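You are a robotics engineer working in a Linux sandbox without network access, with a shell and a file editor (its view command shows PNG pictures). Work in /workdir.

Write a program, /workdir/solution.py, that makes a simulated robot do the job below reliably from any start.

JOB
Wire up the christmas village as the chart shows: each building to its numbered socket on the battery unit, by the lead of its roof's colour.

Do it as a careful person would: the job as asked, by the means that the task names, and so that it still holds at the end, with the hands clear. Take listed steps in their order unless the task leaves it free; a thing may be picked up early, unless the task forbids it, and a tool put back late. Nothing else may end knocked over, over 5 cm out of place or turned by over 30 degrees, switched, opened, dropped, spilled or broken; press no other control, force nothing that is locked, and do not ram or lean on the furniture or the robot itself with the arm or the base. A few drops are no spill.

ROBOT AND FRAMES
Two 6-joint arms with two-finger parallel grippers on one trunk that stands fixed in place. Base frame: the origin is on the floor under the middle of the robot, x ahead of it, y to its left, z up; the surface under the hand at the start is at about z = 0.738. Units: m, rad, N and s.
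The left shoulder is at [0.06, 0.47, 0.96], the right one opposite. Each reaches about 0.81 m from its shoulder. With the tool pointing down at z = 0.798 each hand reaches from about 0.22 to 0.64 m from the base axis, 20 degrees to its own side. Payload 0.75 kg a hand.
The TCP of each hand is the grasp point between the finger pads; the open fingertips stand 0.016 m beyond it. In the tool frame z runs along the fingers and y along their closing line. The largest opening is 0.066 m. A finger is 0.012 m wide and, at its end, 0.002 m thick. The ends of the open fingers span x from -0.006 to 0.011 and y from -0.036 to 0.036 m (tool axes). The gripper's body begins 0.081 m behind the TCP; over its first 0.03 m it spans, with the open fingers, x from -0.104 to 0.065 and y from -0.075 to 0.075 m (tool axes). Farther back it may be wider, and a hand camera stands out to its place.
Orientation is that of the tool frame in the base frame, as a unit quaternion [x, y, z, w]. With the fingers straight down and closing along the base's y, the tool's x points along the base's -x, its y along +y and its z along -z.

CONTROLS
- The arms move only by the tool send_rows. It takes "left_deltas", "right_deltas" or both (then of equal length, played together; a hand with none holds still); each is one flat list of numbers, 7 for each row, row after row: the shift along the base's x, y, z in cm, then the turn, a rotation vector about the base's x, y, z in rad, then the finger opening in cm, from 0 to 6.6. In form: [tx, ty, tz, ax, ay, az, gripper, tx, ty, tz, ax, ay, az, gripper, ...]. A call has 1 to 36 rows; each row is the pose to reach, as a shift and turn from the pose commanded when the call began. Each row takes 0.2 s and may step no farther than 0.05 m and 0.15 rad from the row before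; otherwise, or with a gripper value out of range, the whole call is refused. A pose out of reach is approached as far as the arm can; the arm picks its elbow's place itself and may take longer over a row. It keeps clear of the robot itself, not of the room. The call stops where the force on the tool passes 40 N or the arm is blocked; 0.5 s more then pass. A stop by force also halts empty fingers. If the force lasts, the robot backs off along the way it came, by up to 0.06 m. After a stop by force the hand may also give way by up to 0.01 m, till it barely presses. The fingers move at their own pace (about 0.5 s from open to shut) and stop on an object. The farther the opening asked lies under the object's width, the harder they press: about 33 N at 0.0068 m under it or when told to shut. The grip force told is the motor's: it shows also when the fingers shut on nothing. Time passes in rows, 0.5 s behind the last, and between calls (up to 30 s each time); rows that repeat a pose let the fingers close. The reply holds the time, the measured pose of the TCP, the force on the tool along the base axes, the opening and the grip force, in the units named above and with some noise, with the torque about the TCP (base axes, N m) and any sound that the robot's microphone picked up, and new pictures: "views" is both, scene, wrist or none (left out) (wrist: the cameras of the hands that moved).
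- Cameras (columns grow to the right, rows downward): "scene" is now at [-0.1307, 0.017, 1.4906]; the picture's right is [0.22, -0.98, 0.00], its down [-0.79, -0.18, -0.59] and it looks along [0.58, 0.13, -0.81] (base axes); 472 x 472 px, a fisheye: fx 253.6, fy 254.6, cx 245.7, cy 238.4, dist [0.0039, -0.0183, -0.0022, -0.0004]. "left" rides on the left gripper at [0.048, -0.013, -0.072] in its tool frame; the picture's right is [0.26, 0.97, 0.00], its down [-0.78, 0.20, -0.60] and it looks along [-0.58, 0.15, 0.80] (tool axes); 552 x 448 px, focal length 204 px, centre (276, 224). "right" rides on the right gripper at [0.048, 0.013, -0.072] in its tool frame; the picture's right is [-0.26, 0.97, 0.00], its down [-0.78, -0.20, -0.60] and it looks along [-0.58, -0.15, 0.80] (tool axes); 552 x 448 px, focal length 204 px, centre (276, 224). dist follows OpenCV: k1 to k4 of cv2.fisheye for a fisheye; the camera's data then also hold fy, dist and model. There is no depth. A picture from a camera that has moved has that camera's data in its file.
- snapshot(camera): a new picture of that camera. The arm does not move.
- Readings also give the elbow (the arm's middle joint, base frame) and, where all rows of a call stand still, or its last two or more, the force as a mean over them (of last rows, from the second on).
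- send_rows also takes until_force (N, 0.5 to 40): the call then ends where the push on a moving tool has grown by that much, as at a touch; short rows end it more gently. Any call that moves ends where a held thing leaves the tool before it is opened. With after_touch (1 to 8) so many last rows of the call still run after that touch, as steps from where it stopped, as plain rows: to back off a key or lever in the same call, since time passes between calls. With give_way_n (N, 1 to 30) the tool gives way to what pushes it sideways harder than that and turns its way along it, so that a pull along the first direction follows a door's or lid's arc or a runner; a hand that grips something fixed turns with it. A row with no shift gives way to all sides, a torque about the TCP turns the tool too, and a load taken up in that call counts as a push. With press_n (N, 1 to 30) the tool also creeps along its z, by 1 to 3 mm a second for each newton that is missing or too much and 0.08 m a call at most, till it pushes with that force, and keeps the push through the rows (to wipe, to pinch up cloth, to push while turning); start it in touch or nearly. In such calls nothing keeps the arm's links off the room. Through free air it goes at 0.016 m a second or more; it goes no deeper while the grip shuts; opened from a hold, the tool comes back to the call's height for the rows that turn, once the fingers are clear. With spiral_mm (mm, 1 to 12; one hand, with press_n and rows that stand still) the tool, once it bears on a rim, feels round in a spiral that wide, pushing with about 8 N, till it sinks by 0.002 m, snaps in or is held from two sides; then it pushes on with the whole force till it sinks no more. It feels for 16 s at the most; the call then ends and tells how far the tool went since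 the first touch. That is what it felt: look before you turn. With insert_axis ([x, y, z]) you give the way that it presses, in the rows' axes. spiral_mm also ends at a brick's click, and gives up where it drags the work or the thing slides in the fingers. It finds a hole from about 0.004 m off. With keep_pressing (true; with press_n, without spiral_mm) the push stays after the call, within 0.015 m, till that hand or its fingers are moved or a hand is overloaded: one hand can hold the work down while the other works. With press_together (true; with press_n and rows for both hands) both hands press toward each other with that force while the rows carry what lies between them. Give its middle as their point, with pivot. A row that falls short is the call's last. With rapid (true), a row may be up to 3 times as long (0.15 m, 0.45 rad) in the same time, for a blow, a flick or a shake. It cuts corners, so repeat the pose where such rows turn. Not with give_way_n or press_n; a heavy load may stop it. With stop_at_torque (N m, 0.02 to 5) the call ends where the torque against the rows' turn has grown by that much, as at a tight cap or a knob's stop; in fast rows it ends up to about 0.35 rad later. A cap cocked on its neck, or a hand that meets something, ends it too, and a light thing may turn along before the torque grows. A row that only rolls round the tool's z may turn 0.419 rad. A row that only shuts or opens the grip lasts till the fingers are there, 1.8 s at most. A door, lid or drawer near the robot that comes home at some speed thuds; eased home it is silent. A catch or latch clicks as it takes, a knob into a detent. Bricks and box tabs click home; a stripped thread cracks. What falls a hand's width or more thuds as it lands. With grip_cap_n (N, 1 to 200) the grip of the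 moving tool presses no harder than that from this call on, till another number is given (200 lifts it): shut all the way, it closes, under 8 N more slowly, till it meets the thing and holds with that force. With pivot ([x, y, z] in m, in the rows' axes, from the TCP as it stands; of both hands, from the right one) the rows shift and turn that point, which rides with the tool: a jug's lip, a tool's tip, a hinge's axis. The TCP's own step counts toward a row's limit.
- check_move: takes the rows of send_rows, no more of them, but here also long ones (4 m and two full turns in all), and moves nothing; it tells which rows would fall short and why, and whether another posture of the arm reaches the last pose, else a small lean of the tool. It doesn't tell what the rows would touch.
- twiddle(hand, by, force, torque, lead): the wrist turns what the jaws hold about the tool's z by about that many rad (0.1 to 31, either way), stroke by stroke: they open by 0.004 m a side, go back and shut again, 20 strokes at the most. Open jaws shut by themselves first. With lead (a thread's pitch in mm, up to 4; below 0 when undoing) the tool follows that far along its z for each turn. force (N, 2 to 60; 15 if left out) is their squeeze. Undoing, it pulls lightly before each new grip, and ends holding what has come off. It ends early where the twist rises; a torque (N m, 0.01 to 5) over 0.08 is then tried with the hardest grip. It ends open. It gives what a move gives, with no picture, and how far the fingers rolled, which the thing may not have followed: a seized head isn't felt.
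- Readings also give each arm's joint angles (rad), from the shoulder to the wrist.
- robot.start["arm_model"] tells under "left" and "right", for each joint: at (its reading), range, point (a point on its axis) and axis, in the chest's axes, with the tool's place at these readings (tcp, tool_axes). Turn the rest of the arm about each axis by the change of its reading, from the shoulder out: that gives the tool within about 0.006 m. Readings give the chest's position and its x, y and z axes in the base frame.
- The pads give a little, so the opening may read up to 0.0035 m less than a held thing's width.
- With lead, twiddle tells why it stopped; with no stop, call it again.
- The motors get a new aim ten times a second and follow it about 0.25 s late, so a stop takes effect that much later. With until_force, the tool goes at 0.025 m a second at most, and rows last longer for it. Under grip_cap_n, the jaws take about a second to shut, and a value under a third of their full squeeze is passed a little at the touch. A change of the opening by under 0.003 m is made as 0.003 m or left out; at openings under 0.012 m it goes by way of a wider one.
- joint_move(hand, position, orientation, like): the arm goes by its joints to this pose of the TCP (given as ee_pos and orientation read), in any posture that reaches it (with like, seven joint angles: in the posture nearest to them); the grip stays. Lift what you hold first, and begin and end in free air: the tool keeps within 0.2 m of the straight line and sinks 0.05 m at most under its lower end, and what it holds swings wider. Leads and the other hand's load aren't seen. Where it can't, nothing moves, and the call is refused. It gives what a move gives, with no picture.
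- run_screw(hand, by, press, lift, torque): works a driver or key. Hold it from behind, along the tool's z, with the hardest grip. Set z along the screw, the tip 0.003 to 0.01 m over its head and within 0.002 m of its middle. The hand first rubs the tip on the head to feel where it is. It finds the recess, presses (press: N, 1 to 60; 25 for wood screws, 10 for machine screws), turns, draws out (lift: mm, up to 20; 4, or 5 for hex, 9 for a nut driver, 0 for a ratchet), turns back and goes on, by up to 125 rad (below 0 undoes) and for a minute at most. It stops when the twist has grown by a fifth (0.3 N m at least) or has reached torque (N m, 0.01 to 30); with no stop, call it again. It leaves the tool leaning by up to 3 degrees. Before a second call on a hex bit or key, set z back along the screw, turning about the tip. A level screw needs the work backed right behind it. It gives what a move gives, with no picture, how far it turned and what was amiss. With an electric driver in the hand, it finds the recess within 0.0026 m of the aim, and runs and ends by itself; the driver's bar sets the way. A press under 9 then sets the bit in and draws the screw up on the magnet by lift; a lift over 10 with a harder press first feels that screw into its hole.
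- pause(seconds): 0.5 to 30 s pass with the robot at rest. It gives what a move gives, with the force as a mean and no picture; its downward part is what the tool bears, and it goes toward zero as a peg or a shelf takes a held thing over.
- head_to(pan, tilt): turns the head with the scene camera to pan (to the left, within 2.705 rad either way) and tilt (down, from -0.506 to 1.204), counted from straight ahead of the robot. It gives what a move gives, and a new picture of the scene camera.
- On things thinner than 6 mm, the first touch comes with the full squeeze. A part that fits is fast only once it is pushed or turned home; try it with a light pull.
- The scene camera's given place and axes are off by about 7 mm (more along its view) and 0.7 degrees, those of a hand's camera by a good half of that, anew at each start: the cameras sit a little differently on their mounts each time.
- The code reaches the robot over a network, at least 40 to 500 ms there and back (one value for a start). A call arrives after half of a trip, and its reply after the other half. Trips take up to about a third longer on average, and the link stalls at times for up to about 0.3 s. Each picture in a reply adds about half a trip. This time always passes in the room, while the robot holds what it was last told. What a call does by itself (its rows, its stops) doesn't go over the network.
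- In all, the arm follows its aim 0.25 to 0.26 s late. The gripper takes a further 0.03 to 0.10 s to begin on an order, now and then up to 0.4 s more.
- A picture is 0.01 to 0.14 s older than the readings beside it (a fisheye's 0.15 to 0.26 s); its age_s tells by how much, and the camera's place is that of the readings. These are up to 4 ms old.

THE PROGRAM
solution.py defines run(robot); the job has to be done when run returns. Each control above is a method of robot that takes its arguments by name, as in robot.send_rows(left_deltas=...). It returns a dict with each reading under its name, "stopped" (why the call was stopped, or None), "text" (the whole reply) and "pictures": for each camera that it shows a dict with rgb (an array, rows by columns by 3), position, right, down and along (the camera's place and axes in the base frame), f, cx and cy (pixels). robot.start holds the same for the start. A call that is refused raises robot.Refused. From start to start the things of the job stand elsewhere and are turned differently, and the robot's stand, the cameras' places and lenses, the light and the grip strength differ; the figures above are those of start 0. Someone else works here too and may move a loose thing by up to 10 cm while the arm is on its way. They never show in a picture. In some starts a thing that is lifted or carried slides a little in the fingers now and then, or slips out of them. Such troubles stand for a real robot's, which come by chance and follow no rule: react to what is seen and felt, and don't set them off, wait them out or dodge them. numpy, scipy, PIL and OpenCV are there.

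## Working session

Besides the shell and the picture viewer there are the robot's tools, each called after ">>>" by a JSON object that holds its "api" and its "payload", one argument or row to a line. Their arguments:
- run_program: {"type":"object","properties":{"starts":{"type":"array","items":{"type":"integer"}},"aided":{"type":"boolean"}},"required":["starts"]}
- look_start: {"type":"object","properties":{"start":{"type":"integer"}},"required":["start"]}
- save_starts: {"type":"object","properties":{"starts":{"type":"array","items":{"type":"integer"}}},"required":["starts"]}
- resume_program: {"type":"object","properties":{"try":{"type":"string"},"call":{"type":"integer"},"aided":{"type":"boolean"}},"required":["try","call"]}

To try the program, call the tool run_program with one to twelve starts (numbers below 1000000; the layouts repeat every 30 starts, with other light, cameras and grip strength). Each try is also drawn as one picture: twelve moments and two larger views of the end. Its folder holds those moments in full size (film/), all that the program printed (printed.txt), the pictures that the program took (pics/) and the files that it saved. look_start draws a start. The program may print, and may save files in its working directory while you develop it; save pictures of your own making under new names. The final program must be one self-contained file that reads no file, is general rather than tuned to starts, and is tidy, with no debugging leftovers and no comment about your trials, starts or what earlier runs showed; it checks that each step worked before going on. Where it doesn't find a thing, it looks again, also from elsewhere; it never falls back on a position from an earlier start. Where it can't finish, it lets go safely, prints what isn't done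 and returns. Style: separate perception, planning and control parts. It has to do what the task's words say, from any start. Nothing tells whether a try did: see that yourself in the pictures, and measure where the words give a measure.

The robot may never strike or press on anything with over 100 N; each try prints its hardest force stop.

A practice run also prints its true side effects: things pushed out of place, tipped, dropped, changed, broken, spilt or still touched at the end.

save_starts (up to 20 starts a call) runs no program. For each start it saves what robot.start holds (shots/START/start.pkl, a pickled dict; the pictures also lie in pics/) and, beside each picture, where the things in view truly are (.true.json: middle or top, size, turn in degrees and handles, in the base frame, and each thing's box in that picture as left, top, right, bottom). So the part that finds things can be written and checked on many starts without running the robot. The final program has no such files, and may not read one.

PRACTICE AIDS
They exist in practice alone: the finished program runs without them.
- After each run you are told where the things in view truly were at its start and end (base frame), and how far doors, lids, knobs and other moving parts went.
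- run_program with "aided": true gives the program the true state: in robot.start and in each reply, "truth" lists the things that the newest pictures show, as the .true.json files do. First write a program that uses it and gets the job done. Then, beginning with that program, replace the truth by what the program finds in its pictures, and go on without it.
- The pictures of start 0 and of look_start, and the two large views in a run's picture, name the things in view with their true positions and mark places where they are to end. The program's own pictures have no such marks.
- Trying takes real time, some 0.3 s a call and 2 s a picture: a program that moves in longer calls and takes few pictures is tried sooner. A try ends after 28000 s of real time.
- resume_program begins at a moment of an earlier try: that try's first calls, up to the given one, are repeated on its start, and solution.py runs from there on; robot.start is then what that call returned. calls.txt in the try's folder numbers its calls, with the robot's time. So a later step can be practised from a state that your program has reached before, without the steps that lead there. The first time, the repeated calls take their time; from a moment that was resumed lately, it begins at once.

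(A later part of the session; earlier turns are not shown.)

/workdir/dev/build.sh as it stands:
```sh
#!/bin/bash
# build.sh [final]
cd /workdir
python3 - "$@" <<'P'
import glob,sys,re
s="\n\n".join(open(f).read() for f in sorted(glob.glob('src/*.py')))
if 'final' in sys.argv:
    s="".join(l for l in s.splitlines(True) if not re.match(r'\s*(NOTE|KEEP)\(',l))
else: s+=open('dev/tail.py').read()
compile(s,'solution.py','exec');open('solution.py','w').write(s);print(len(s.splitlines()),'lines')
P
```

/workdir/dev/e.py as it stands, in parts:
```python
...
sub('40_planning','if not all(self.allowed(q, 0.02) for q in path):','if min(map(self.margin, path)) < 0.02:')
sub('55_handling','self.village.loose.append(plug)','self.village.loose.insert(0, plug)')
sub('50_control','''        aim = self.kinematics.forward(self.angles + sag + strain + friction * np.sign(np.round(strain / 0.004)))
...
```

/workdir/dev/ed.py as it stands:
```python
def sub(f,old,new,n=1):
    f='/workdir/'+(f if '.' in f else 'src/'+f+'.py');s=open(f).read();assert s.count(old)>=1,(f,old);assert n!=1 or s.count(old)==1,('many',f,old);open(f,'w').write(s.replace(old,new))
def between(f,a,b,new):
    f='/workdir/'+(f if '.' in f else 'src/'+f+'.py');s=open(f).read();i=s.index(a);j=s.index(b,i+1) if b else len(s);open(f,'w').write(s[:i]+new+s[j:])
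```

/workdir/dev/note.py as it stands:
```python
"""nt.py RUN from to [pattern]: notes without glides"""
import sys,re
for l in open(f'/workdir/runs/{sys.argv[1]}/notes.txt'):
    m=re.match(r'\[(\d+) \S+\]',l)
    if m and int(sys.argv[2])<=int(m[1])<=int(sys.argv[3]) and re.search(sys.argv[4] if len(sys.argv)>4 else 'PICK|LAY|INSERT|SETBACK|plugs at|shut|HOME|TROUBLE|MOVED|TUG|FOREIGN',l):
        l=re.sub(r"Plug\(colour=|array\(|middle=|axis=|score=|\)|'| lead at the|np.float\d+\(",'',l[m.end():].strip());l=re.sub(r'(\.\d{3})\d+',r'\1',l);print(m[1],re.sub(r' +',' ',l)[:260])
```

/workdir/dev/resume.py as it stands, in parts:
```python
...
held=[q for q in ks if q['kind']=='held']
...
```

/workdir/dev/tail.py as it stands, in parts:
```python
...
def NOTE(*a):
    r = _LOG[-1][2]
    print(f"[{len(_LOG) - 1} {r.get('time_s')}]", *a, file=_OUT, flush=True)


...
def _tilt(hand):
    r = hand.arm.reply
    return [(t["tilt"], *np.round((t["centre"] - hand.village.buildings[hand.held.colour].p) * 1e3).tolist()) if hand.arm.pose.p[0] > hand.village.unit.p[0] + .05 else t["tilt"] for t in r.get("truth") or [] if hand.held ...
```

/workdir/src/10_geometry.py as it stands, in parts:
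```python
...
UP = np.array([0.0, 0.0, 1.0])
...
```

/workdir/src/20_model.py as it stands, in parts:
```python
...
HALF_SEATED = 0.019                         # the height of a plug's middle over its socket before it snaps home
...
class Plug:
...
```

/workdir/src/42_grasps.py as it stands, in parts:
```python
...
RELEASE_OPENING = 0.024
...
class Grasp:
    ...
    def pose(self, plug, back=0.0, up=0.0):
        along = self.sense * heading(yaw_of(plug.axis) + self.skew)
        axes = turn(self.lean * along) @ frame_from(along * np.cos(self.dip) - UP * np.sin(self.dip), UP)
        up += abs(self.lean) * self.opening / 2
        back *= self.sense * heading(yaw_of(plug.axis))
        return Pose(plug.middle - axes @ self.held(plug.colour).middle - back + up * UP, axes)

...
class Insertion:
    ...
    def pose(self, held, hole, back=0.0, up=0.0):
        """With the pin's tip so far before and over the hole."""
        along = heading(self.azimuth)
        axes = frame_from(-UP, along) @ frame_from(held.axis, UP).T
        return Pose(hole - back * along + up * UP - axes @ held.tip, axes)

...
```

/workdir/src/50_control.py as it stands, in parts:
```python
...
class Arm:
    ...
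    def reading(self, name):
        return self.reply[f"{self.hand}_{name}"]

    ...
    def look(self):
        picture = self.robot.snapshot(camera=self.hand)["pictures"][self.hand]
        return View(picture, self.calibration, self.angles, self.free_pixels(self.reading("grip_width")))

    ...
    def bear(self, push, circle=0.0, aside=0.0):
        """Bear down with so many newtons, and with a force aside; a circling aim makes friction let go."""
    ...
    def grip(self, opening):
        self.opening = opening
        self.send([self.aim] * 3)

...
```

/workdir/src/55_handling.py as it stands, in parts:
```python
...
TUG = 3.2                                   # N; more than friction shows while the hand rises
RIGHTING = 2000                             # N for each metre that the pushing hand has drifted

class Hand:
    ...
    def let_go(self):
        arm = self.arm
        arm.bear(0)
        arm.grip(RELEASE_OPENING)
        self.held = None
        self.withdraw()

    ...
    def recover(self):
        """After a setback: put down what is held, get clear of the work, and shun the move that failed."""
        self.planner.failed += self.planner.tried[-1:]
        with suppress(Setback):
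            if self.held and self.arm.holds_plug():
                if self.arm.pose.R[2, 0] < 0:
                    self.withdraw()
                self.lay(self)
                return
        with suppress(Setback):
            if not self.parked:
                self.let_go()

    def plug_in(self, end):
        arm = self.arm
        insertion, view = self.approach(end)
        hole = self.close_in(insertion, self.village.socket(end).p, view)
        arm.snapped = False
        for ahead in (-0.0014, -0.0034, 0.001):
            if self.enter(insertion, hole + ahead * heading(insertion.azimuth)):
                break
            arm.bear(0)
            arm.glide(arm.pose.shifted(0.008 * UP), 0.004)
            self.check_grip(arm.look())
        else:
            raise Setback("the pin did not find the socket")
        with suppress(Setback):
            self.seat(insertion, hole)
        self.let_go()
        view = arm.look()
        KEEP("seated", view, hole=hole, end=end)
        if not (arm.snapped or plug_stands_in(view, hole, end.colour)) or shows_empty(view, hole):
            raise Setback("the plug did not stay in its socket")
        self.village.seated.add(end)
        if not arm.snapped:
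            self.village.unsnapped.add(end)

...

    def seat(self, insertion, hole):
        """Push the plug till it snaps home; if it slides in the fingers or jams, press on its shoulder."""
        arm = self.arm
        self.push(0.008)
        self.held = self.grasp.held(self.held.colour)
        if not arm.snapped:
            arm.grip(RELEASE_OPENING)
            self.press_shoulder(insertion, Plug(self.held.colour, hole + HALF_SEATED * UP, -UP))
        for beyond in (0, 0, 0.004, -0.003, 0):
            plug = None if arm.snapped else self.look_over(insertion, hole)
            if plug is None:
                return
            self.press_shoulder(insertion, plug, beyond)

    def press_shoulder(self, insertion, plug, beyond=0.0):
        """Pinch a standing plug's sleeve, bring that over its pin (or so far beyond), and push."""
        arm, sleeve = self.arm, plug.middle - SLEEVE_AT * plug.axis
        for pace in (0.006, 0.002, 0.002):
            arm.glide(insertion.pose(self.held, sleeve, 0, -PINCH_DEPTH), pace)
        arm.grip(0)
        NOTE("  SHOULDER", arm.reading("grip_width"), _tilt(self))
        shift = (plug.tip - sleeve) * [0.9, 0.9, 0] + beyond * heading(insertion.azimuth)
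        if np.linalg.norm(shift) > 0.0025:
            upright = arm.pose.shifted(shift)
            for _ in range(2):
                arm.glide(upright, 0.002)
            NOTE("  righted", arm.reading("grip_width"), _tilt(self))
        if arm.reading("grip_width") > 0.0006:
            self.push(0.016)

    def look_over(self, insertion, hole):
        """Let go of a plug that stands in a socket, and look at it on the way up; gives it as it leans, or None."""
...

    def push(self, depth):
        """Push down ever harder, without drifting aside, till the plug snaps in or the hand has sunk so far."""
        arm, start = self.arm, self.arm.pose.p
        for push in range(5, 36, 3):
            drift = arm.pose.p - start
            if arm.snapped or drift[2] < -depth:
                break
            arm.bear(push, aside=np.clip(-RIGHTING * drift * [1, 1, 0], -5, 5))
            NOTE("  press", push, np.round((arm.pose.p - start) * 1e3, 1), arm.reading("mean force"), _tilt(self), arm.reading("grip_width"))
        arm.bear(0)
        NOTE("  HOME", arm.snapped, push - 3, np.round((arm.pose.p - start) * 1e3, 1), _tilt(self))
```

```bash
cd /workdir/dev && cat seq.py; for r in 90 91; do grep -n -B32 -A3 TROUBLE ../runs/041_start$r/notes.txt | grep -v glide | cut -d- -f2- | cut -c1-150; done
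```

```text
"""seq.py NNN: order of events per start, compact. capital=building, small=unit; x crossed, s shovel, L lay, ! setback, ? enter false, i inspect"""
import glob,sys,re
for f in sorted(glob.glob(f'/workdir/runs/{sys.argv[1]}_*/notes.txt')):
    o='';looks=0
    for l in open(f):
        c=l.split()[0][1:] if l.strip() else ''
        if 'plugs at' in l: looks+=1
        if m:=re.search(r"PICK (\w+) Plug\(colour='(\w+)",l): o+=' '+('.'*min(looks-1,5) if o else '')+m[2][0];looks=0;pc=c
        if m:=re.search(r'(refound|SHOVEL) .*\[(.*)\]$',l):
            xs=[float(x) for x in m[2].split()]
            if m[1]=='SHOVEL': o+=f's@{c}'
            elif any(abs(x)<23 for x in xs): o+=f'x@{c}'
        if 'SUSPECT' in l: o+='q'
        if 'come along' in l and 'raised' in l: o+='Q'
        if 'MOVED' in l: o+='M'
        if 'CHECK' in l: o+=' '+l.split('CHECK')[1].strip()
        if 'LAY' in l: o+=f'L@{pc}'
        if 'INSPECT' in l: o+=' i'
        if 'INSERT' in l: o+='B' if 'building' in l else 'U'
        if 'ENTER False' in l: o+='?'
        if 'SETBACK' in l: o+='!'
        if 'HOME False' in l: o+='n'
        if 'TROUBLE' in l: o+='T'
        if 'CRASH' in l: o+=' CRASH'
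    print(f.split('/')[3][9:],o[:330])
[390 694.5]   ENTER True 4 -2.0 [-0.9  0.2 -3.8] []
[391 695.8]   press 5 [-0.  -0.1 -0. ] [-0.33, 1.27, 9.27] [] 0.0104
[392 697.1]   press 8 [-0.1  0.1 -0.1] [-0.82, -0.78, 12.31] [] 0.0104
[393 698.4]   press 11 [-0.1  0.1 -0.3] [0.3, 1.95, 13.9] [] 0.0104
[394 699.7]   press 14 [-0.1  0.1 -1.1] [-0.71, 0.64, 17.11] [] 0.0104
[395 701.0]   press 17 [-0.1  0.1 -1.1] [-0.67, 1.16, 19.73] [] 0.0104
[396 702.3]   press 20 [-0.   0.1 -1.4] [-0.03, 0.26, 22.11] [] 0.0104
[397 703.6]   press 23 [-0.   0.1 -1.5] [-0.07, 0.66, 24.83] [] 0.0104
[398 704.9]   press 26 [-0.1  0.  -1.7] [0.81, 1.16, 26.9] [] 0.0104
[399 706.2]   press 29 [-0.1  0.  -1.7] [2.24, 2.26, 29.13] [] 0.0104
[400 707.5]   press 32 [-0.   0.1 -2. ] [0.67, 3.19, 33.62] [] 0.0104
[401 708.8]   press 35 [ 0.1 -0.  -2.1] [0.65, 1.1, 34.31] [] 0.0104
[402 710.5]   HOME False 32 [-0.3  0.2 -2.6] []
[407 718.3]   SHOULDER 0.0031 []
[408 719.6]   press 5 [-0.   0.1  0.2] [-0.14, 0.13, 7.43] [] 0.0031
[409 720.9]   press 8 [-0.2  0.1  0.2] [-0.05, -0.63, 11.25] [] 0.0031
[410 722.2]   press 11 [-0.2  0.1  0.3] [-1.43, 0.0, 15.37] [] 0.0031
[411 723.5]   press 14 [-0.2 -0.1  0.4] [-1.14, 0.65, 16.68] [] 0.0031
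[412 724.8]   press 17 [-0.2 -0.1  0.4] [-1.08, 0.12, 20.22] [] 0.0031
[413 726.1]   press 20 [-0.3  0.1  0.4] [-1.44, 0.18, 23.63] [] 0.0031
[414 727.4]   press 23 [-0.3 -0.   0.4] [-1.39, 0.24, 26.5] [] 0.0031
[415 728.7]   press 26 [-0.3 -0.1  0.5] [-0.78, 0.48, 27.46] [] 0.0031
[416 730.0]   press 29 [-0.3 -0.1  0.5] [-0.77, -0.44, 29.66] [] 0.0031
[417 731.3]   press 32 [-0.2 -0.1  0.5] [-0.45, 0.43, 33.36] [] 0.0031
0.3]
[418 732.8] raised the right arm did not arrive: stopped in row 3 (right hand): the force on the tool passed its limit at 42 N (the readings are from 
[426 748.1]  go right 2 [ -7. -22. 114.   0.  88.  -7.]
[598 961.8]   press 11 [-1.2 -0.4 -0.5] [-1.61, 0.27, 15.8] [] 0.004
[599 963.0]   press 14 [-1.2 -0.3 -0.5] [-3.04, 0.41, 17.08] [] 0.004
[600 964.1]   press 17 [-1.3 -0.  -0.6] [-1.96, 0.19, 19.74] [] 0.004
[601 965.3]   press 20 [-1.3 -0.  -0.6] [-1.32, 0.17, 22.18] [] 0.004
[602 966.4]   press 23 [-1.2  0.1 -0.7] [-1.41, 0.62, 27.65] [] 0.004
[603 967.6]   press 26 [-1.3  0.  -1. ] [-1.51, 0.47, 29.1] [] 0.0042
[604 968.8]   press 29 [-1.   0.2 -2. ] [0.23, 1.7, 30.69] [] 0.0044
[605 969.9]   press 32 [-0.4  0.1 -3.4] [1.66, 3.25, 31.16] [] 0.0048
[606 971.1]   press 35 [-0.1  0.3 -4.8] [2.06, 2.59, 33.87] [] 0.0053
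[607 972.4]   HOME False 32 [ 0.   0.4 -4.5] []
[614 None]   STANDS [ 1.4 -0.  14.7] [3.5 2.4] 0.51 []
[618 984.6]   SHOULDER 0.0053 []
[620 987.1]   righted 0.0053 []
[621 988.3]   press 5 [ 0.2  0.3 -0. ] [-1.68, -0.3, 9.64] [] 0.0053
[622 989.5]   press 8 [ 0.2  0.2 -0.5] [-0.94, -0.24, 13.07] [] 0.0053
[623 990.6]   press 11 [ 0.1  0.1 -1. ] [-0.6, 0.22, 15.64] [] 0.0053
[624 991.8]   press 14 [ 0.1  0.1 -1.1] [-0.29, 0.28, 18.3] [] 0.0053
[625 993.0]   press 17 [ 0.1  0.2 -1.1] [-0.42, -0.5, 20.47] [] 0.0053
[626 994.1]   press 20 [ 0.3  0.5 -1.3] [-0.82, -0.25, 24.13] [] 0.0053
[627 995.3]   press 23 [ 0.5  0.8 -1.3] [0.0, 0.52, 26.94] [] 0.0053
[628 996.4]   press 26 [ 0.7  0.5 -1.9] [0.8, 1.47, 28.56] [] 0.0053
[629 997.6]   press 29 [ 1.4 -2.2 -5.1] [3.48, 1.5, 28.56] [] 0.0055
[630 998.7]   press 32 [ 1.8 -1.4 -5.4] [3.81, -3.47, 36.24] [] 0.0055
[631 999.9]   press 35 [ 2.1 -1.1 -5.5] [3.99, -2.82, 39.21] [] 0.0057
477:[632 1000.7] TROUBLE stopped in row 2 (right hand): the force on the tool passed its limit at 41 N (the readings are from after the stop); the com
[632 1000.7] raised the right arm did not arrive: stopped in row 2 (right hand): the force on the tool passed its limit at 41 N (the readings are from
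[640 1014.4]  go right 3 [ -7. -22. 114.   0.  88.  -7.]
```

```bash
cd /workdir/dev && python note.py 041_start90 355 390 | cut -c1-170; python note.py 041_start90 402 426 'glide|TROU' | cut -c1-420; python note.py 041_start91 560 597 | cut -c1-170; cat kv.py
```

```text
360 shut 0.010 31.8 [-2.6 -2.9 1.3]
362 INSERT green battery unit [0.419 0.117 0.775] 24 3.427
404 glide [ 4. 2.4 30.8] [-0.6 -0.6 0.4] [-0.37, -0.13, -1.44]
405 glide [ 0.6 0.6 -0.4] [-0.4 0.1 -0.2] [-1.41, -3.63, 0.76]
406 glide [ 0.4 -0.1 0.2] [ 0.4 -0.4 -0.4] [-0.83, -3.08, 1.24]
418 TROUBLE stopped in row 3 (right hand: the force on the tool passed its limit at 42 N (the readings are from after the stop; the commanded pose is now the measured one [0.3, 0.8, -0.3]
421 glide [-37.9 -17.1 52.7] [-0.4 -0.1 -2.3] [1.51, 3.97, -1.7]
561 INSERT yellow battery unit [ 0.395 -0.170 0.770] -2 1.457
590 HOME False 32 [-0.5 0.8 -3.3] []
"""kv.py RUN call [call...] [RUN call...] [-z]: pictures (upright for insertion views); -z crops the middle"""
from S import *
ims=[];z='-z' in sys.argv
for a in sys.argv[1:]:
    if a=='-z': continue
    if '_' in a: log=pickle.load(open(f'/workdir/runs/{a}/log.pkl','rb'))[0];name=a.split('start')[1];continue
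    c=int(a)
    while not log[c][2].get('pictures'): c-=1
    n,p=list(log[c][2]['pictures'].items())[0];im=p['rgb']
    if n=='scene': im=cv2.resize(im[120:330,105:365],(552,448),interpolation=cv2.INTER_CUBIC)
    else:
        if z: im=im[30:300,110:442]
        if p['down'][2]>.5: im=im[::-1,::-1]
    ims.append(label(im,f'{name} {c}'))
show(ims,4 if z else 2 if len(ims) in (2,4) else 3)
```

```bash
cd /workdir/dev && grep -E "^\[(3[5-9][0-9]) " ../runs/041_start90/notes.txt | grep -E "held|hole|ENTER|PICK" | cut -c1-220; grep -E "^\[(5[5-9][0-9]) " ../runs/041_start91/notes.txt | grep -E "held|hole|ENTER|PICK|press" | cut -c1-220; python kv.py -z 041_start90 366 368 383 422 041_start91 567 610 614 636
```

```text
[350 None] PICK right Plug(colour='green', middle=array([ 0.3917, -0.138 ,  0.7453]), axis=array([-0.4232, -0.906 ,  0.    ]), score=0.0) [57. 26.  0.] 11.702032044642841
[362 None]   held [-2.6  0.8  7.5] 55.6 0.47
[365 None]   held [-3.   0.8  7.2] 55.6 0.39
[365 None]   hole [0.3 0.  0. ] [419.4 117.8 775.3]
[367 None]   held [-3.2  0.8  7. ] 55.6 0.37
[367 None]   hole [0. 0. 0.] [419.4 117.8 775.3]
[369 None]   held [-2.4  0.6  7.6] 55.6 0.34
[369 None]   hole [-0.9  0.   0. ] [420.3 118.1 774.6]
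[379 677.8]   ENTER False 9 -0.9 [ 1.4 -0.2 -0.9] []
[382 None]   held [-2.6  0.4  7.5] 55.6 0.41
[390 694.5]   ENTER True 4 -2.0 [-0.9  0.2 -3.8] []
[561 None]   held [0.6 0.  9.7] 56.6 0.47
[565 None]   held [0.8 0.  9.8] 56.6 0.56
[565 None]   hole [0.6 0.  0. ] [ 396.1 -170.6  770.5]
[567 None]   held [ 0.9 -0.   9.9] 56.6 0.66
[567 None]   hole [0.3 0.  0. ] [ 397.  -170.7  770. ]
[569 None]   held [ 0.8 -0.   9.8] 56.6 0.59
[569 None]   hole [ 1.2 -0.3  0. ] [ 395.7 -170.5  770.9]
[578 936.8]   ENTER True 4 -2.5 [-0.9 -1.  -3.8] []
[579 938.0]   press 5 [-0. -0. -0.] [0.48, 0.97, 6.18] [] 0.0099
[580 939.1]   press 8 [-1.2  0.9 -1.2] [1.09, 1.97, 7.81] [] 0.0099
[581 940.3]   press 11 [-1.1  0.9 -1.5] [-0.49, 3.07, 13.21] [] 0.0099
[582 941.4]   press 14 [-0.8  0.9 -2. ] [0.21, 2.74, 16.02] [] 0.0099
[583 942.6]   press 17 [-0.7  0.8 -2.2] [1.75, 3.74, 18.28] [] 0.0099
[584 943.8]   press 20 [-0.7  0.7 -2.7] [2.46, 3.99, 20.92] [] 0.0099
[585 944.9]   press 23 [-0.6  0.8 -3.4] [-0.75, 1.72, 25.04] [] 0.0099
[586 946.1]   press 26 [-0.6  0.8 -3.5] [-0.01, 3.42, 29.95] [] 0.0099
[587 947.2]   press 29 [-0.6  0.8 -3.5] [-0.04, 2.62, 32.02] [] 0.0099
[588 948.4]   press 32 [-0.6  0.8 -3.6] [0.24, 1.77, 34.73] [] 0.0099
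[589 949.5]   press 35 [-0.6  0.8 -3.6] [0.95, 2.62, 36.88] [] 0.0099
[596 959.3]   press 5 [-0.1  0.1 -0.1] [0.61, 1.27, 7.42] [] 0.004
[597 960.5]   press 8 [-0.2 -0.1 -0.2] [-0.2, 1.55, 11.21] [] 0.004
[598 961.8]   press 11 [-1.2 -0.4 -0.5] [-1.61, 0.27, 15.8] [] 0.004
[599 963.0]   press 14 [-1.2 -0.3 -0.5] [-3.04, 0.41, 17.08] [] 0.004
```

View /workdir/dev/v/a.png

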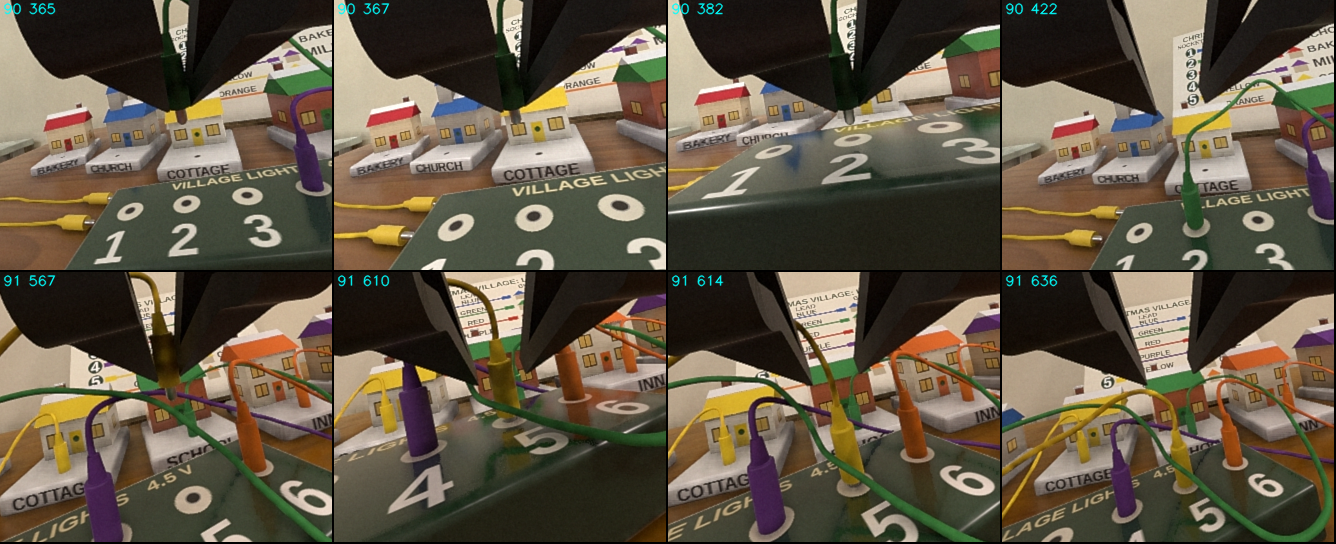

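```bash
cd /workdir/dev && cat > circ.txt <<'E'
h=busy;arm=h.arm;h.held=h.grasp.held(h.held.colour)
def push(depth):
    start=arm.pose.p
    for f,c in [(8,0),(14,0),(20,0),(24,0),(24,.003),(24,.005),(24,.007),(24,.009),(28,.009)]:
        if arm.snapped: break
        arm.bear(f,c);arm.look();NOTE('  press',f,c,np.round((arm.pose.p-start)*1e3,1),arm.reading('mean force'),_tilt(h),arm.reading('grip_width'),arm.snapped)
    arm.bear(0)
h.push=push
arm.grip(RELEASE_OPENING);arm.look();h.press_shoulder(ins,Plug(h.held.colour,hole+HALF_SEATED*UP,-UP));h.let_go();arm.look()
E
python resume.py 041_start90 402 "ins=Insertion(np.radians(24));hole=np.array([.4203,.1181,.7746])
$(cat circ.txt)"
```

```text
2288 lines
```

>>> {"api": "resume_program", "payload": {
  "try": "041_start90",
  "call": 402,
  "aided": true
}}

```text
start 90: the program ran to its end; ended at 750 s after 29 calls; force stops 0; side effects: none; picture: runs/042_start90/film.png
truly, at the start (base frame, m): red lead middle [0.354, 0.387, 0.744]; red plug middle [0.287, 0.242, 0.748], turned 162.0 degrees; red plug middle [0.323, 0.231, 0.748], turned 162.0 degrees; blue lead middle [0.303, 0.279, 0.745]; blue plug middle [0.289, 0.14, 0.748], turned 178.0 degrees; blue plug middle [0.328, 0.138, 0.748], turned 178.0 degrees; yellow lead middle [0.465, 0.38, 0.744]; yellow plug middle [0.438, 0.239, 0.748], turned 176.0 degrees; yellow plug middle [0.474, 0.236, 0.748], turned 176.0 degrees; green lead middle [0.317, -0.203, 0.744]; green plug middle [0.246, -0.078, 0.748], turned 23.0 degrees; green plug middle [0.281, -0.064, 0.748], turned 23.0 degrees; orange lead middle [0.329, -0.306, 0.746]; orange plug middle [0.339, -0.164, 0.748], turned -15.0 degrees; orange plug middle [0.38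, -0.17, 0.748], turned -5.0 degrees; purple lead middle [0.443, -0.313, 0.744]
truly, at the end (base frame, m): red lead middle [0.354, 0.387, 0.744]; red plug middle [0.287, 0.242, 0.748], turned 162.0 degrees; red plug middle [0.323, 0.231, 0.748], turned 162.0 degrees; blue lead middle [0.303, 0.279, 0.745]; blue plug middle [0.289, 0.14, 0.748], turned 178.0 degrees; blue plug middle [0.328, 0.138, 0.748], turned 178.0 degrees; yellow lead middle [0.465, 0.38, 0.744]; yellow plug middle [0.438, 0.239, 0.748], turned 176.0 degrees; yellow plug middle [0.474, 0.236, 0.748], turned 176.0 degrees; green lead middle [0.453, -0.013, 0.814]; green plug middle [0.409, 0.117, 0.796], turned 12.0 degrees; green plug middle [0.537, -0.044, 0.774], turned 106.0 degrees; orange lead middle [0.474, -0.158, 0.785]; orange plug middle [0.434, -0.041, 0.792], turned 137.0 degrees; orange plug middle [0.539, -0.17, 0.774], turned 81.0 degrees; purple lead middle [0.454, -0.169, 0.778]
```

```bash
cd /workdir/dev && grep -v glide ../runs/042_*/notes.txt; python resume.py 041_start91 590 "ins=Insertion(np.radians(-2));hole=np.array([.3957,-.1705,.7709])
$(cat circ.txt)"
```

```text
[6 718.6]   SHOULDER 0.0036 [13]
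[8 None]   press 8 0 [ 0.  -0.1  0.2] [-0.44, -0.21, 11.55] [13] 0.0036 False
[10 None]   press 14 0 [-0.  -0.   0.2] [-0.74, 0.59, 17.38] [13] 0.0034 False
[12 None]   press 20 0 [-0.1 -0.   0.2] [-0.75, -0.87, 23.7] [13] 0.0034 False
[14 None]   press 24 0 [-0.3 -0.1  0.1] [-0.92, -2.0, 27.39] [13] 0.0034 False
[16 None]   press 24 0.003 [-0.4  0.2  0.1] [0.42, 0.42, 26.96] [13] 0.0034 False
[18 None]   press 24 0.005 [-0.2  0.4  0.1] [-0.98, 1.27, 29.61] [13] 0.0034 False
[20 None]   press 24 0.007 [0.2 0.7 0. ] [0.28, 1.14, 29.32] [13] 0.0034 False
[22 None]   press 24 0.009 [ 1.4  1.6 -0.1] [3.09, 6.57, 28.89] [11] 0.0031 False
[24 None]   press 28 0.009 [2.6 1.9 0. ] [3.65, 6.46, 32.48] [10] 0.0031 False
[29 None] real 112 cpu 0
2288 lines
```

>>> {"api": "resume_program", "payload": {
  "try": "041_start91",
  "call": 590,
  "aided": true
}}

```text
start 91: the program ran to its end; ended at 986 s after 29 calls; force stops 0; side effects: none; picture: runs/043_start91/film.png
truly, at the start (base frame, m): red lead middle [0.264, 0.224, 0.737]; red plug middle [0.221, 0.071, 0.741], turned 171.0 degrees; red plug middle [0.258, 0.065, 0.741], turned 171.0 degrees; blue lead middle [0.407, 0.24, 0.737]; blue plug middle [0.353, 0.122, 0.741], turned 138.0 degrees; blue plug middle [0.382, 0.096, 0.741], turned 138.0 degrees; yellow lead middle [0.46, 0.223, 0.737]; yellow plug middle [0.426, 0.083, 0.741], turned 173.0 degrees; yellow plug middle [0.462, 0.078, 0.741], turned 173.0 degrees; green lead middle [0.29, -0.464, 0.737]; orange lead middle [0.351, -0.429, 0.737]; orange plug middle [0.322, -0.288, 0.741], turned 4.0 degrees; orange plug middle [0.359, -0.286, 0.741], turned 1.0 degrees; purple lead middle [0.384, -0.487, 0.738]; purple plug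 middle [0.4, -0.344, 0.741], turned -12.0 degrees; purple plug middle [0.438, -0.325, 0.741], turned -12.0 degrees
truly, at the end (base frame, m): red lead middle [0.264, 0.224, 0.737]; red plug middle [0.221, 0.071, 0.741], turned 171.0 degrees; red plug middle [0.258, 0.065, 0.741], turned 171.0 degrees; blue lead middle [0.407, 0.24, 0.737]; blue plug middle [0.353, 0.122, 0.741], turned 138.0 degrees; blue plug middle [0.382, 0.096, 0.741], turned 138.0 degrees; yellow lead middle [0.426, -0.05, 0.786]; yellow plug middle [0.393, -0.17, 0.789], turned 71.0 degrees; yellow plug middle [0.519, -0.072, 0.767], turned 59.0 degrees; green lead middle [0.413, -0.188, 0.806]; green plug middle [0.376, -0.053, 0.785], turned 143.0 degrees; green plug middle [0.511, -0.205, 0.767], turned 47.0 degrees; orange lead middle [0.438, -0.338, 0.78]; orange plug middle [0.404, -0.211, 0.785], turned 118.0 degrees; orange plug middle [0.497, -0.333, 0.768], turned 82.0 degrees; purple lead middle [0.44, -0.339, 0.765]
```

```bash
cd /workdir/dev && grep -v glide ../runs/043_*/notes.txt; python resume.py 032_start79 337 "ins=Insertion(np.radians(-13));hole=np.array([.4957,-.2432,.7647])
busy.enter(ins,hole-.0014*heading(ins.azimuth));busy.push(.008)
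$(cat circ.txt)"
```

```text
[6 958.4]   SHOULDER 0.004 [12]
[8 None]   press 8 0 [-0.1  0.1 -0.1] [0.18, 0.81, 10.83] [12] 0.004 False
[10 None]   press 14 0 [-0.6  0.3 -0.8] [-0.77, 0.8, 17.96] [13] 0.004 False
[12 None]   press 20 0 [-0.7  0.3 -0.9] [0.78, 0.14, 23.11] [13] 0.004 False
[14 None]   press 24 0 [-0.7  0.4 -0.9] [0.78, -0.08, 27.48] [13] 0.004 False
[16 None]   press 24 0.003 [-0.8  0.6 -1.1] [2.17, 1.61, 29.03] [14] 0.004 False
[18 None]   press 24 0.005 [ 0.   0.8 -2.2] [0.59, 0.51, 26.68] [14] 0.0044 False
[20 None]   press 24 0.007 [ 0.1  0.9 -3.1] [1.65, 0.96, 25.71] [14] 0.0046 False
[22 None]   press 24 0.009 [ 1.4  1.  -5.5] [3.76, 0.88, 25.07] [14] 0.0053 False
[24 None]   press 28 0.009 [ 4.7  0.7 -7.4] [5.08, 1.68, 27.5] [14] 0.0037 False
[29 None] real 134 cpu 0
2288 lines
```

>>> {"api": "resume_program", "payload": {
  "try": "032_start79",
  "call": 337,
  "aided": true
}}

```text
start 79: the program ran to its end; ended at 628 s after 50 calls; force stops 0; side effects: none; picture: runs/044_start79/film.png
truly, at the start (base frame, m): red lead middle [0.276, 0.247, 0.746]; red plug middle [0.267, 0.089, 0.75], turned -177.0 degrees; red plug middle [0.305, 0.091, 0.75], turned -176.0 degrees; blue lead middle [0.337, 0.319, 0.746]; blue plug middle [0.34, 0.175, 0.75], turned -171.0 degrees; blue plug middle [0.378, 0.181, 0.75], turned -171.0 degrees; yellow lead middle [0.45, 0.281, 0.746]; yellow plug middle [0.43, 0.138, 0.75], turned 179.0 degrees; yellow plug middle [0.466, 0.138, 0.75], turned 179.0 degrees; green lead middle [0.32, -0.275, 0.747]; green plug middle [0.249, -0.15, 0.75], turned 23.0 degrees; green plug middle [0.284, -0.135, 0.75], turned 23.0 degrees; orange lead middle [0.382, -0.362, 0.749];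 orange plug middle [0.314, -0.222, 0.75], turned 22.0 degrees; orange plug middle [0.353, -0.236, 0.75], turned 19.0 degrees; purple lead middle [0.396, -0.399, 0.748]
truly, at the end (base frame, m): red lead middle [0.276, 0.247, 0.746]; blue lead middle [0.337, 0.319, 0.746]; blue plug middle [0.34, 0.175, 0.75], turned -171.0 degrees; blue plug middle [0.378, 0.181, 0.75], turned -171.0 degrees; yellow lead middle [0.45, 0.281, 0.746]; yellow plug middle [0.43, 0.138, 0.75], turned 179.0 degrees; yellow plug middle [0.466, 0.138, 0.75], turned 179.0 degrees; green lead middle [0.345, -0.247, 0.747]; orange lead middle [0.466, -0.3, 0.778]; orange plug middle [0.489, -0.242, 0.78], turned 49.0 degrees; purple lead middle [0.43, -0.239, 0.789]; purple plug middle [0.493, -0.374, 0.776], turned 63.0 degrees; model inn middle [0.533, -0.245, 0.805], turned -92.0 degrees; model school middle [0.557, -0.114, 0.8], turned -84.0 degrees; model mill middle [0.531, -0.387, 0.809], turned -109.0 degrees; battery unit middle [0.391, -0.029, 0.763], turned -88.0 degrees
```

```bash
cd /workdir/dev && grep -v glide ../runs/044_*/notes.txt | tail -12
```

```text
[21 592.0]   HOME False 32 [-1.9  0.6 -9.7] [(16, -7.0, 1.0, 15.0)]
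[27 599.7]   SHOULDER 0.0043 [(10, -5.0, 1.0, 16.0)]
[29 None]   press 8 0 [ 0.3 -0.1 -0.1] [-0.35, -0.12, 11.6] [(10, -5.0, 1.0, 16.0)] 0.0041 False
[31 None]   press 14 0 [ 0.1  0.6 -0.4] [-1.0, 0.09, 16.83] [(10, -5.0, 1.0, 16.0)] 0.0043 False
[33 None]   press 20 0 [-1.1  1.9 -1.4] [-2.16, 0.0, 22.42] [(14, -5.0, 2.0, 15.0)] 0.0043 False
[35 None]   press 24 0 [-1.3  1.8 -1.6] [-0.69, -0.59, 26.85] [(14, -6.0, 2.0, 15.0)] 0.0043 False
[37 None]   press 24 0.003 [-1.4  1.7 -1.5] [-0.1, -1.14, 25.58] [(14, -6.0, 2.0, 15.0)] 0.0043 False
[39 None]   press 24 0.005 [-1.9  1.1 -2. ] [-0.1, 0.52, 25.45] [(14, -6.0, 1.0, 15.0)] 0.0043 False
[41 None]   press 24 0.007 [-1.5  0.9 -2.5] [2.04, 1.27, 25.29] [(14, -6.0, 1.0, 15.0)] 0.0044 False
[43 None]   press 24 0.009 [-1.5  1.  -3.9] [-0.68, 0.09, 26.76] [(14, -7.0, 1.0, 15.0)] 0.0048 False
[45 None]   press 28 0.009 [-1.2  0.6 -4.5] [-0.19, 0.58, 30.5] [(14, -7.0, 1.0, 15.0)] 0.0049 False
[50 None] real 217 cpu 0
```

```bash
cd /workdir/dev && python - <<'E'
from ed import *
between('55_handling','    def seat(self','    def press_shoulder','''    def seat(self, insertion, hole):
        """Push the plug till it snaps home; if it slides in the fingers or jams, press on its shoulder."""
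        arm = self.arm
        with suppress(Setback):
            self.push(0.008)
        self.held = self.grasp.held(self.held.colour)
        if not arm.snapped:
            with suppress(Setback):
                arm.grip(RELEASE_OPENING)
                self.press_shoulder(insertion, Plug(self.held.colour, hole + HALF_SEATED * UP, -UP))
        for beyond in (0.001, 0.001, 0.004, -0.003, 0.002, 0):
            with suppress(Setback):
                plug = None if arm.snapped else self.look_over(insertion, hole)
                if plug is None:
                    return
                self.press_shoulder(insertion, plug, beyond)

''')
sub('55_handling','''        with suppress(Setback):
            self.seat(insertion, hole)
''','''        self.seat(insertion, hole)
''')
between('55_handling','    def push(self',None,'''    def push(self, depth):
        """Push down ever harder, without drifting aside, till the plug snaps in or the hand has sunk so far."""
        arm, start = self.arm, self.arm.pose.p
        for push in range(5, 36, 3):
            drift = arm.pose.p - start
            if arm.snapped or drift[2] < -depth or arm.reading("mean force")[2] > HARDEST_PUSH:
                break
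            arm.bear(push, aside=np.clip(-RIGHTING * drift * [1, 1, 0], -5, 5))
            NOTE("  press", push, np.round((arm.pose.p - start) * 1e3, 1), arm.reading("mean force"), _tilt(self), arm.reading("grip_width"))
        arm.bear(0)
        NOTE("  HOME", arm.snapped, push - 3, np.round((arm.pose.p - start) * 1e3, 1), _tilt(self))
''')
sub('55_handling','RIGHTING = 2000','HARDEST_PUSH = 31                           # N; one step more still stays under the robot\'s own limit\nRIGHTING = 2000')
E
python - <<'E'
import glob,re,numpy as np,collections
# measured force in the step before the snap, per start
for f in sorted(glob.glob('/workdir/runs/04[1]_*/notes.txt')+glob.glob('/workdir/runs/032_*/notes.txt')):
    P=[];o=[]
    for l in open(f):
        if ' press ' in l: P.append(float(re.findall(r'\[(.*?)\]',l)[2].split(',')[2]))
        if 'HOME' in l:
            if 'True' in l and len(P)>1: o.append(round(P[-2]))
            P=[]
    print(f.split('/')[3],sorted(o))
E
python resume.py 041_start91 607 "ins=Insertion(np.radians(-2));hole=np.array([.3957,-.1705,.7709]);h=hands['right'];h.grasp=Grasp(np.radians(56.6));h.held=h.grasp.held('yellow')
for beyond in (.001,.001,.004,-.003):
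    if not h.arm.snapped:
        p=h.look_over(ins,hole);h.press_shoulder(ins,p,beyond)
h.let_go();h.arm.look()"
```

```text
032_start62 [8, 10, 10, 10, 11, 13, 15, 17, 18, 18, 19, 21]
032_start77 [9, 9, 13, 13, 14, 14, 15, 15, 16, 19, 19]
032_start78 [8, 9, 9, 11, 11, 15, 17, 18, 19, 19, 19, 20]
032_start79 [11, 12, 12, 13, 13, 15, 15, 15, 16, 16, 16]
032_start80 [9, 9, 10, 14, 14, 15, 16, 17, 18, 18, 19, 19]
032_start81 [8, 8, 10, 11, 12, 13, 13, 15, 16, 17, 18, 18]
032_start82 [8, 8, 8, 10, 10, 11, 11, 12, 12, 14, 19, 20]
032_start84 [8, 9, 16, 19]
032_start85 [9, 9, 9, 11, 11, 12, 13, 13, 18, 19, 21, 23]
032_start87 [10, 10, 10, 13, 13, 15, 16, 16, 16, 18, 19, 20]
032_start88 [9, 10, 11, 13, 14, 14, 15, 15, 16, 16, 19, 20]
032_start97 [10, 10, 10, 12, 14, 16, 18, 19, 19, 20, 20, 20]
041_start106 [8, 8, 9, 10, 10, 12, 12, 14, 15, 17, 18, 21]
041_start113 [10, 10, 11, 11, 12, 14, 14, 15, 15, 15, 17, 19]
041_start114 [10, 11, 16, 17, 18, 19, 19, 19, 21, 30, 30]
041_start116 [8, 8, 11, 11, 11, 14, 14, 15, 15, 17, 18, 19]
041_start119 [8, 8, 11, 11, 11, 13, 14, 14, 14, 16, 18, 20]
041_start90 [9, 10, 10, 10, 11, 12, 14, 15, 16, 16, 18]
041_start91 [12, 12, 13, 14, 14, 15, 15, 16, 18, 19, 19]
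041_start93 [8, 8, 8, 9, 11, 13, 13, 13, 17, 18, 19, 21]
041_start94 [9, 10, 11, 11, 12, 14, 15, 16, 16, 19, 20, 21]
041_start95 [11, 12, 12, 12, 13, 15, 16, 17, 18, 18, 19, 19]
041_start96 [7, 11, 11, 11, 13, 14, 15, 16, 16, 16, 17, 17]
041_start98 [9, 9, 9, 9, 10, 12, 13, 14, 16, 17, 18, 19]
2291 lines
```

>>> {"api": "resume_program", "payload": {
  "try": "041_start91",
  "call": 607,
  "aided": true
}}

```text
start 91: the program ran to its end; ended at 1002 s after 25 calls; force stops 0; side effects: none; picture: runs/045_start91/film.png
truly, at the start (base frame, m): red lead middle [0.264, 0.224, 0.737]; red plug middle [0.221, 0.071, 0.741], turned 171.0 degrees; red plug middle [0.258, 0.065, 0.741], turned 171.0 degrees; blue lead middle [0.407, 0.24, 0.737]; blue plug middle [0.353, 0.122, 0.741], turned 138.0 degrees; blue plug middle [0.382, 0.096, 0.741], turned 138.0 degrees; yellow lead middle [0.46, 0.223, 0.737]; yellow plug middle [0.426, 0.083, 0.741], turned 173.0 degrees; yellow plug middle [0.462, 0.078, 0.741], turned 173.0 degrees; green lead middle [0.29, -0.464, 0.737]; orange lead middle [0.351, -0.429, 0.737]; orange plug middle [0.322, -0.288, 0.741], turned 4.0 degrees; orange plug middle [0.359, -0.286, 0.741], turned 1.0 degrees; purple lead middle [0.384, -0.487, 0.738]; purple plug middle [0.4, -0.344, 0.741], turned -12.0 degrees; purple plug middle [0.438, -0.325, 0.741], turned -12.0 degrees
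truly, at the end (base frame, m): red lead middle [0.264, 0.224, 0.737]; blue lead middle [0.407, 0.24, 0.737]; blue plug middle [0.353, 0.122, 0.741], turned 138.0 degrees; blue plug middle [0.382, 0.096, 0.741], turned 138.0 degrees; yellow lead middle [0.428, -0.051, 0.787]; yellow plug middle [0.397, -0.171, 0.785], turned 73.0 degrees; yellow plug middle [0.519, -0.072, 0.767], turned 59.0 degrees; green lead middle [0.413, -0.188, 0.806]; green plug middle [0.376, -0.053, 0.785], turned 143.0 degrees; green plug middle [0.511, -0.205, 0.767], turned 47.0 degrees; orange lead middle [0.438, -0.338, 0.781]; orange plug middle [0.404, -0.211, 0.785], turned 118.0 degrees; orange plug middle [0.497, -0.333, 0.768], turned 82.0 degrees; purple lead middle [0.44, -0.339, 0.765]; purple plug middle [0.39, -0.132, 0.785], turned 92.0 degrees; purple plug middle [0.502, -0.495, 0.767], turned 110.0 degrees
```

```bash
cd /workdir/dev && grep -v glide $(ls -d ../runs/* | tail -1)/notes.txt | cut -c1-140; python resume.py 041_start90 390 "ins=Insertion(np.radians(24));hole=np.array([.4203,.1181,.7746]);h=busy;h.seat(ins,hole);h.let_go();h.arm.look()"
```

```text
[7 None]   STANDS [ 0.2  0.3 15.1] [9.7 1.4] 0.53 []
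[11 984.6]   SHOULDER 0.0095 [7]
[13 987.5]   righted 0.0055 [4]
[14 988.7]   press 5 [ 0.1 -0.   0. ] [-0.85, 0.16, 8.44] [4] 0.0055
[15 989.9]   press 8 [0.4 0.5 0. ] [0.33, -0.12, 12.72] [6] 0.0055
[16 991.0]   press 11 [ 0.3  0.5 -0.2] [0.76, 0.76, 15.99] [5] 0.0055
[17 992.2]   press 14 [ 0.4  0.5 -0.2] [0.27, 0.1, 18.79] [6] 0.0055
[18 993.3]   press 17 [ 0.4  0.5 -0.3] [0.68, 0.69, 19.94] [6] 0.0055
[19 994.5]   press 20 [ 0.4  0.5 -0.4] [-0.16, 0.21, 24.15] [6] 0.0055
[20 995.6]   press 23 [-0.7 -2.2 -5.2] [0.52, 1.23, 23.6] [0] 0.0057
[21 996.8]   HOME True 23 [-0.7 -2.2 -5. ] [0]
[25 None] real 94 cpu 1
2291 lines
```

>>> {"api": "resume_program", "payload": {
  "try": "041_start90",
  "call": 390,
  "aided": true
}}

```text
start 90: the program ran to its end; ended at 765 s after 51 calls; force stops 0; side effects: none; picture: runs/046_start90/film.png
truly, at the start (base frame, m): red lead middle [0.354, 0.387, 0.744]; red plug middle [0.287, 0.242, 0.748], turned 162.0 degrees; red plug middle [0.323, 0.231, 0.748], turned 162.0 degrees; blue lead middle [0.303, 0.279, 0.745]; blue plug middle [0.289, 0.14, 0.748], turned 178.0 degrees; blue plug middle [0.328, 0.138, 0.748], turned 178.0 degrees; yellow lead middle [0.465, 0.38, 0.744]; yellow plug middle [0.438, 0.239, 0.748], turned 176.0 degrees; yellow plug middle [0.474, 0.236, 0.748], turned 176.0 degrees; green lead middle [0.317, -0.203, 0.744]; green plug middle [0.246, -0.078, 0.748], turned 23.0 degrees; green plug middle [0.281, -0.064, 0.748], turned 23.0 degrees; orange lead middle [0.329, -0.306, 0.746]; orange plug middle [0.339, -0.164, 0.748], turned -15.0 degrees; orange plug middle [0.38, -0.17, 0.748], turned -5.0 degrees; purple lead middle [0.443, -0.313, 0.744]
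truly, at the end (base frame, m): red lead middle [0.354, 0.387, 0.744]; red plug middle [0.287, 0.242, 0.748], turned 162.0 degrees; red plug middle [0.323, 0.231, 0.748], turned 162.0 degrees; blue lead middle [0.303, 0.279, 0.745]; blue plug middle [0.289, 0.14, 0.748], turned 178.0 degrees; blue plug middle [0.328, 0.138, 0.748], turned 178.0 degrees; yellow lead middle [0.465, 0.38, 0.744]; yellow plug middle [0.438, 0.239, 0.748], turned 176.0 degrees; yellow plug middle [0.474, 0.236, 0.748], turned 176.0 degrees; green lead middle [0.453, -0.009, 0.814]; green plug middle [0.409, 0.118, 0.792], turned 16.0 degrees; green plug middle [0.537, -0.044, 0.774], turned 106.0 degrees; orange lead middle [0.474, -0.157, 0.785]; orange plug middle [0.434, -0.041, 0.792], turned 137.0 degrees; orange plug middle [0.539, -0.17, 0.774], turned 81.0 degrees; purple lead middle [0.454, -0.169, 0.778]
```

```bash
cd /workdir/dev && grep -v -E "glide|press" $(ls -d ../runs/* | tail -1)/notes.txt | cut -c1-140
```

```text
[11 709.2]   HOME False 32 [-1.3 -0.  -2.3] [13]
[16 717.4]   SHOULDER 0.0031 [13]
[26 730.8]   HOME False 29 [-0.5  0.4 -0.1] [13]
[33 None]   STANDS [-2.8 -1.5 15.1] [13.3  4.7] 0.64 []
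[37 745.1]   SHOULDER 0.0057 [11]
[39 748.9]   righted 0.0057 [4]
[47 759.6]   HOME True 23 [-0.9 -1.6 -4.7] [2]
[51 None] real 194 cpu 1
```

```bash
cd /workdir/dev && cat build.sh lint.py && ./build.sh final && awk 'length>120 {print FILENAME": "FNR": "$0}' ../solution.py | cut -d: -f2-
```

```text
#!/bin/bash
# build.sh [final]
cd /workdir
python3 - "$@" <<'P'
import glob,sys,re
s="\n\n".join(open(f).read() for f in sorted(glob.glob('src/*.py')))
if 'final' in sys.argv:
    s="".join(l for l in s.splitlines(True) if not re.match(r'\s*(NOTE|KEEP)\(',l))
else: s+=open('dev/tail.py').read()
compile(s,'solution.py','exec');open('solution.py','w').write(s);print(len(s.splitlines()),'lines')
P
"""names used but never defined; defined but never used"""
import ast,builtins,re,sys
src=open('/workdir/solution.py').read().split('# ---- development')[0];t=ast.parse(src)
defs={n.id for n in ast.walk(t) if isinstance(n,ast.Name) and isinstance(n.ctx,ast.Store)}|{n.name for n in ast.walk(t) if isinstance(n,(ast.FunctionDef,ast.ClassDef,ast.ExceptHandler))}|{n.arg for n in ast.walk(t) if isinstance(n,ast.arg)}|{(n.asname or n.name) for n in ast.walk(t) if isinstance(n,ast.alias)}
used={n.id for n in ast.walk(t) if isinstance(n,ast.Name) and isinstance(n.ctx,ast.Load)}
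attrs={n.attr for n in ast.walk(t) if isinstance(n,ast.Attribute) and isinstance(n.ctx,ast.Load)}
print('undefined',used-defs-set(dir(builtins)));print('unused',defs-used-attrs-{None,'_','run'}-{d for d in defs if d and d.startswith('__')})
print('long',[i+1 for i,l in enumerate(src.splitlines()) if len(l)>120 and not re.match(r'\s*(NOTE|KEEP)',l)])
2160 lines
 864:     turns = np.array([turn(UP * yaw) @ turn([0, tilt, 0]) for yaw, tilt in product(np.radians(range(0, 360, 15)), tilts)])
 939:     return fit_plug(partial(outline_scores, view, mount, OUTLINE_IN_HAND), guess, np.array([0.008 * guess.axis, [0, 0.0025, 0]]),
 1120:         return tool.R[2, 0] < 0 and any(np.hypot(*(village.socket(end).p - camera)[:2]) < ARCH for end in village.seated)
 1135:         heights = [lowest, *(max(lowest, *(place[2] for place, _ in ends)) + np.array([0.01, 0.04, 0.08, 0.13, 0.2])), 0]
 1336:                     for option in self.insertions(Grasp(dip).held(end.colour), self.village.socket(end))), default=np.inf)
 1397:         return end.at_unit and any(difficulty(other, village.seated | {end}) > max(3, difficulty(other, village.seated) + 1)
 1481:             deltas = [[*100 * (row.p - self.aim.p), *rotvec_of(row.R @ self.aim.R.T), 100 * self.opening] for row in part]
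 1547:         share = next((share for share in np.arange(1, 0, -0.05) if self.kinematics.margin(eased + share * strain) > 0.005), 0)
 1762:         """Bring the pin near the hole, looking at both on the way, and from aside if need be; gives the hole's place."""
 1863: LEAD_PLACES = [(0.03, 0.19), (-0.11, 0.17), (-0.12, 0.03), (-0.1, 0.31), (-0.22, 0.17)]     # from the unit: ahead, outward
 1915:             if any(len(village.plugs(colour, SURE)) < 2 for colour in village.buildings if village.side(colour) == side):
 1977:         if found and np.abs(found.to_world(socket_places()) - village.unit.to_world(socket_places())).max() > NOTABLE_SHIFT:
 2024:         village.cords = np.vstack([village.cords[~in_plain_sight(view, village.cords)], cords[in_plain_sight(view, cords)]])
 2036:             views += filter(None, [self.look_at(spread_about(place, 0.035, 0.035, 0.03), directions, (0.18, 0.22, 0.26))])
 2056:             while doubtful and doubtful[-1].score > (FAINT if count % 7 == 1 < count else 2 * LIKELY) and len(refuted) < count:
 2121:                 if self.village.lying(plug) and (hand := self.take(plug, lambda planner: planner.grasps_for(plug, socket))):
 2131:         """Pick up a plug by the best of the grasps that the hands' planners offer; gives the hand that has it, or None."""
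```

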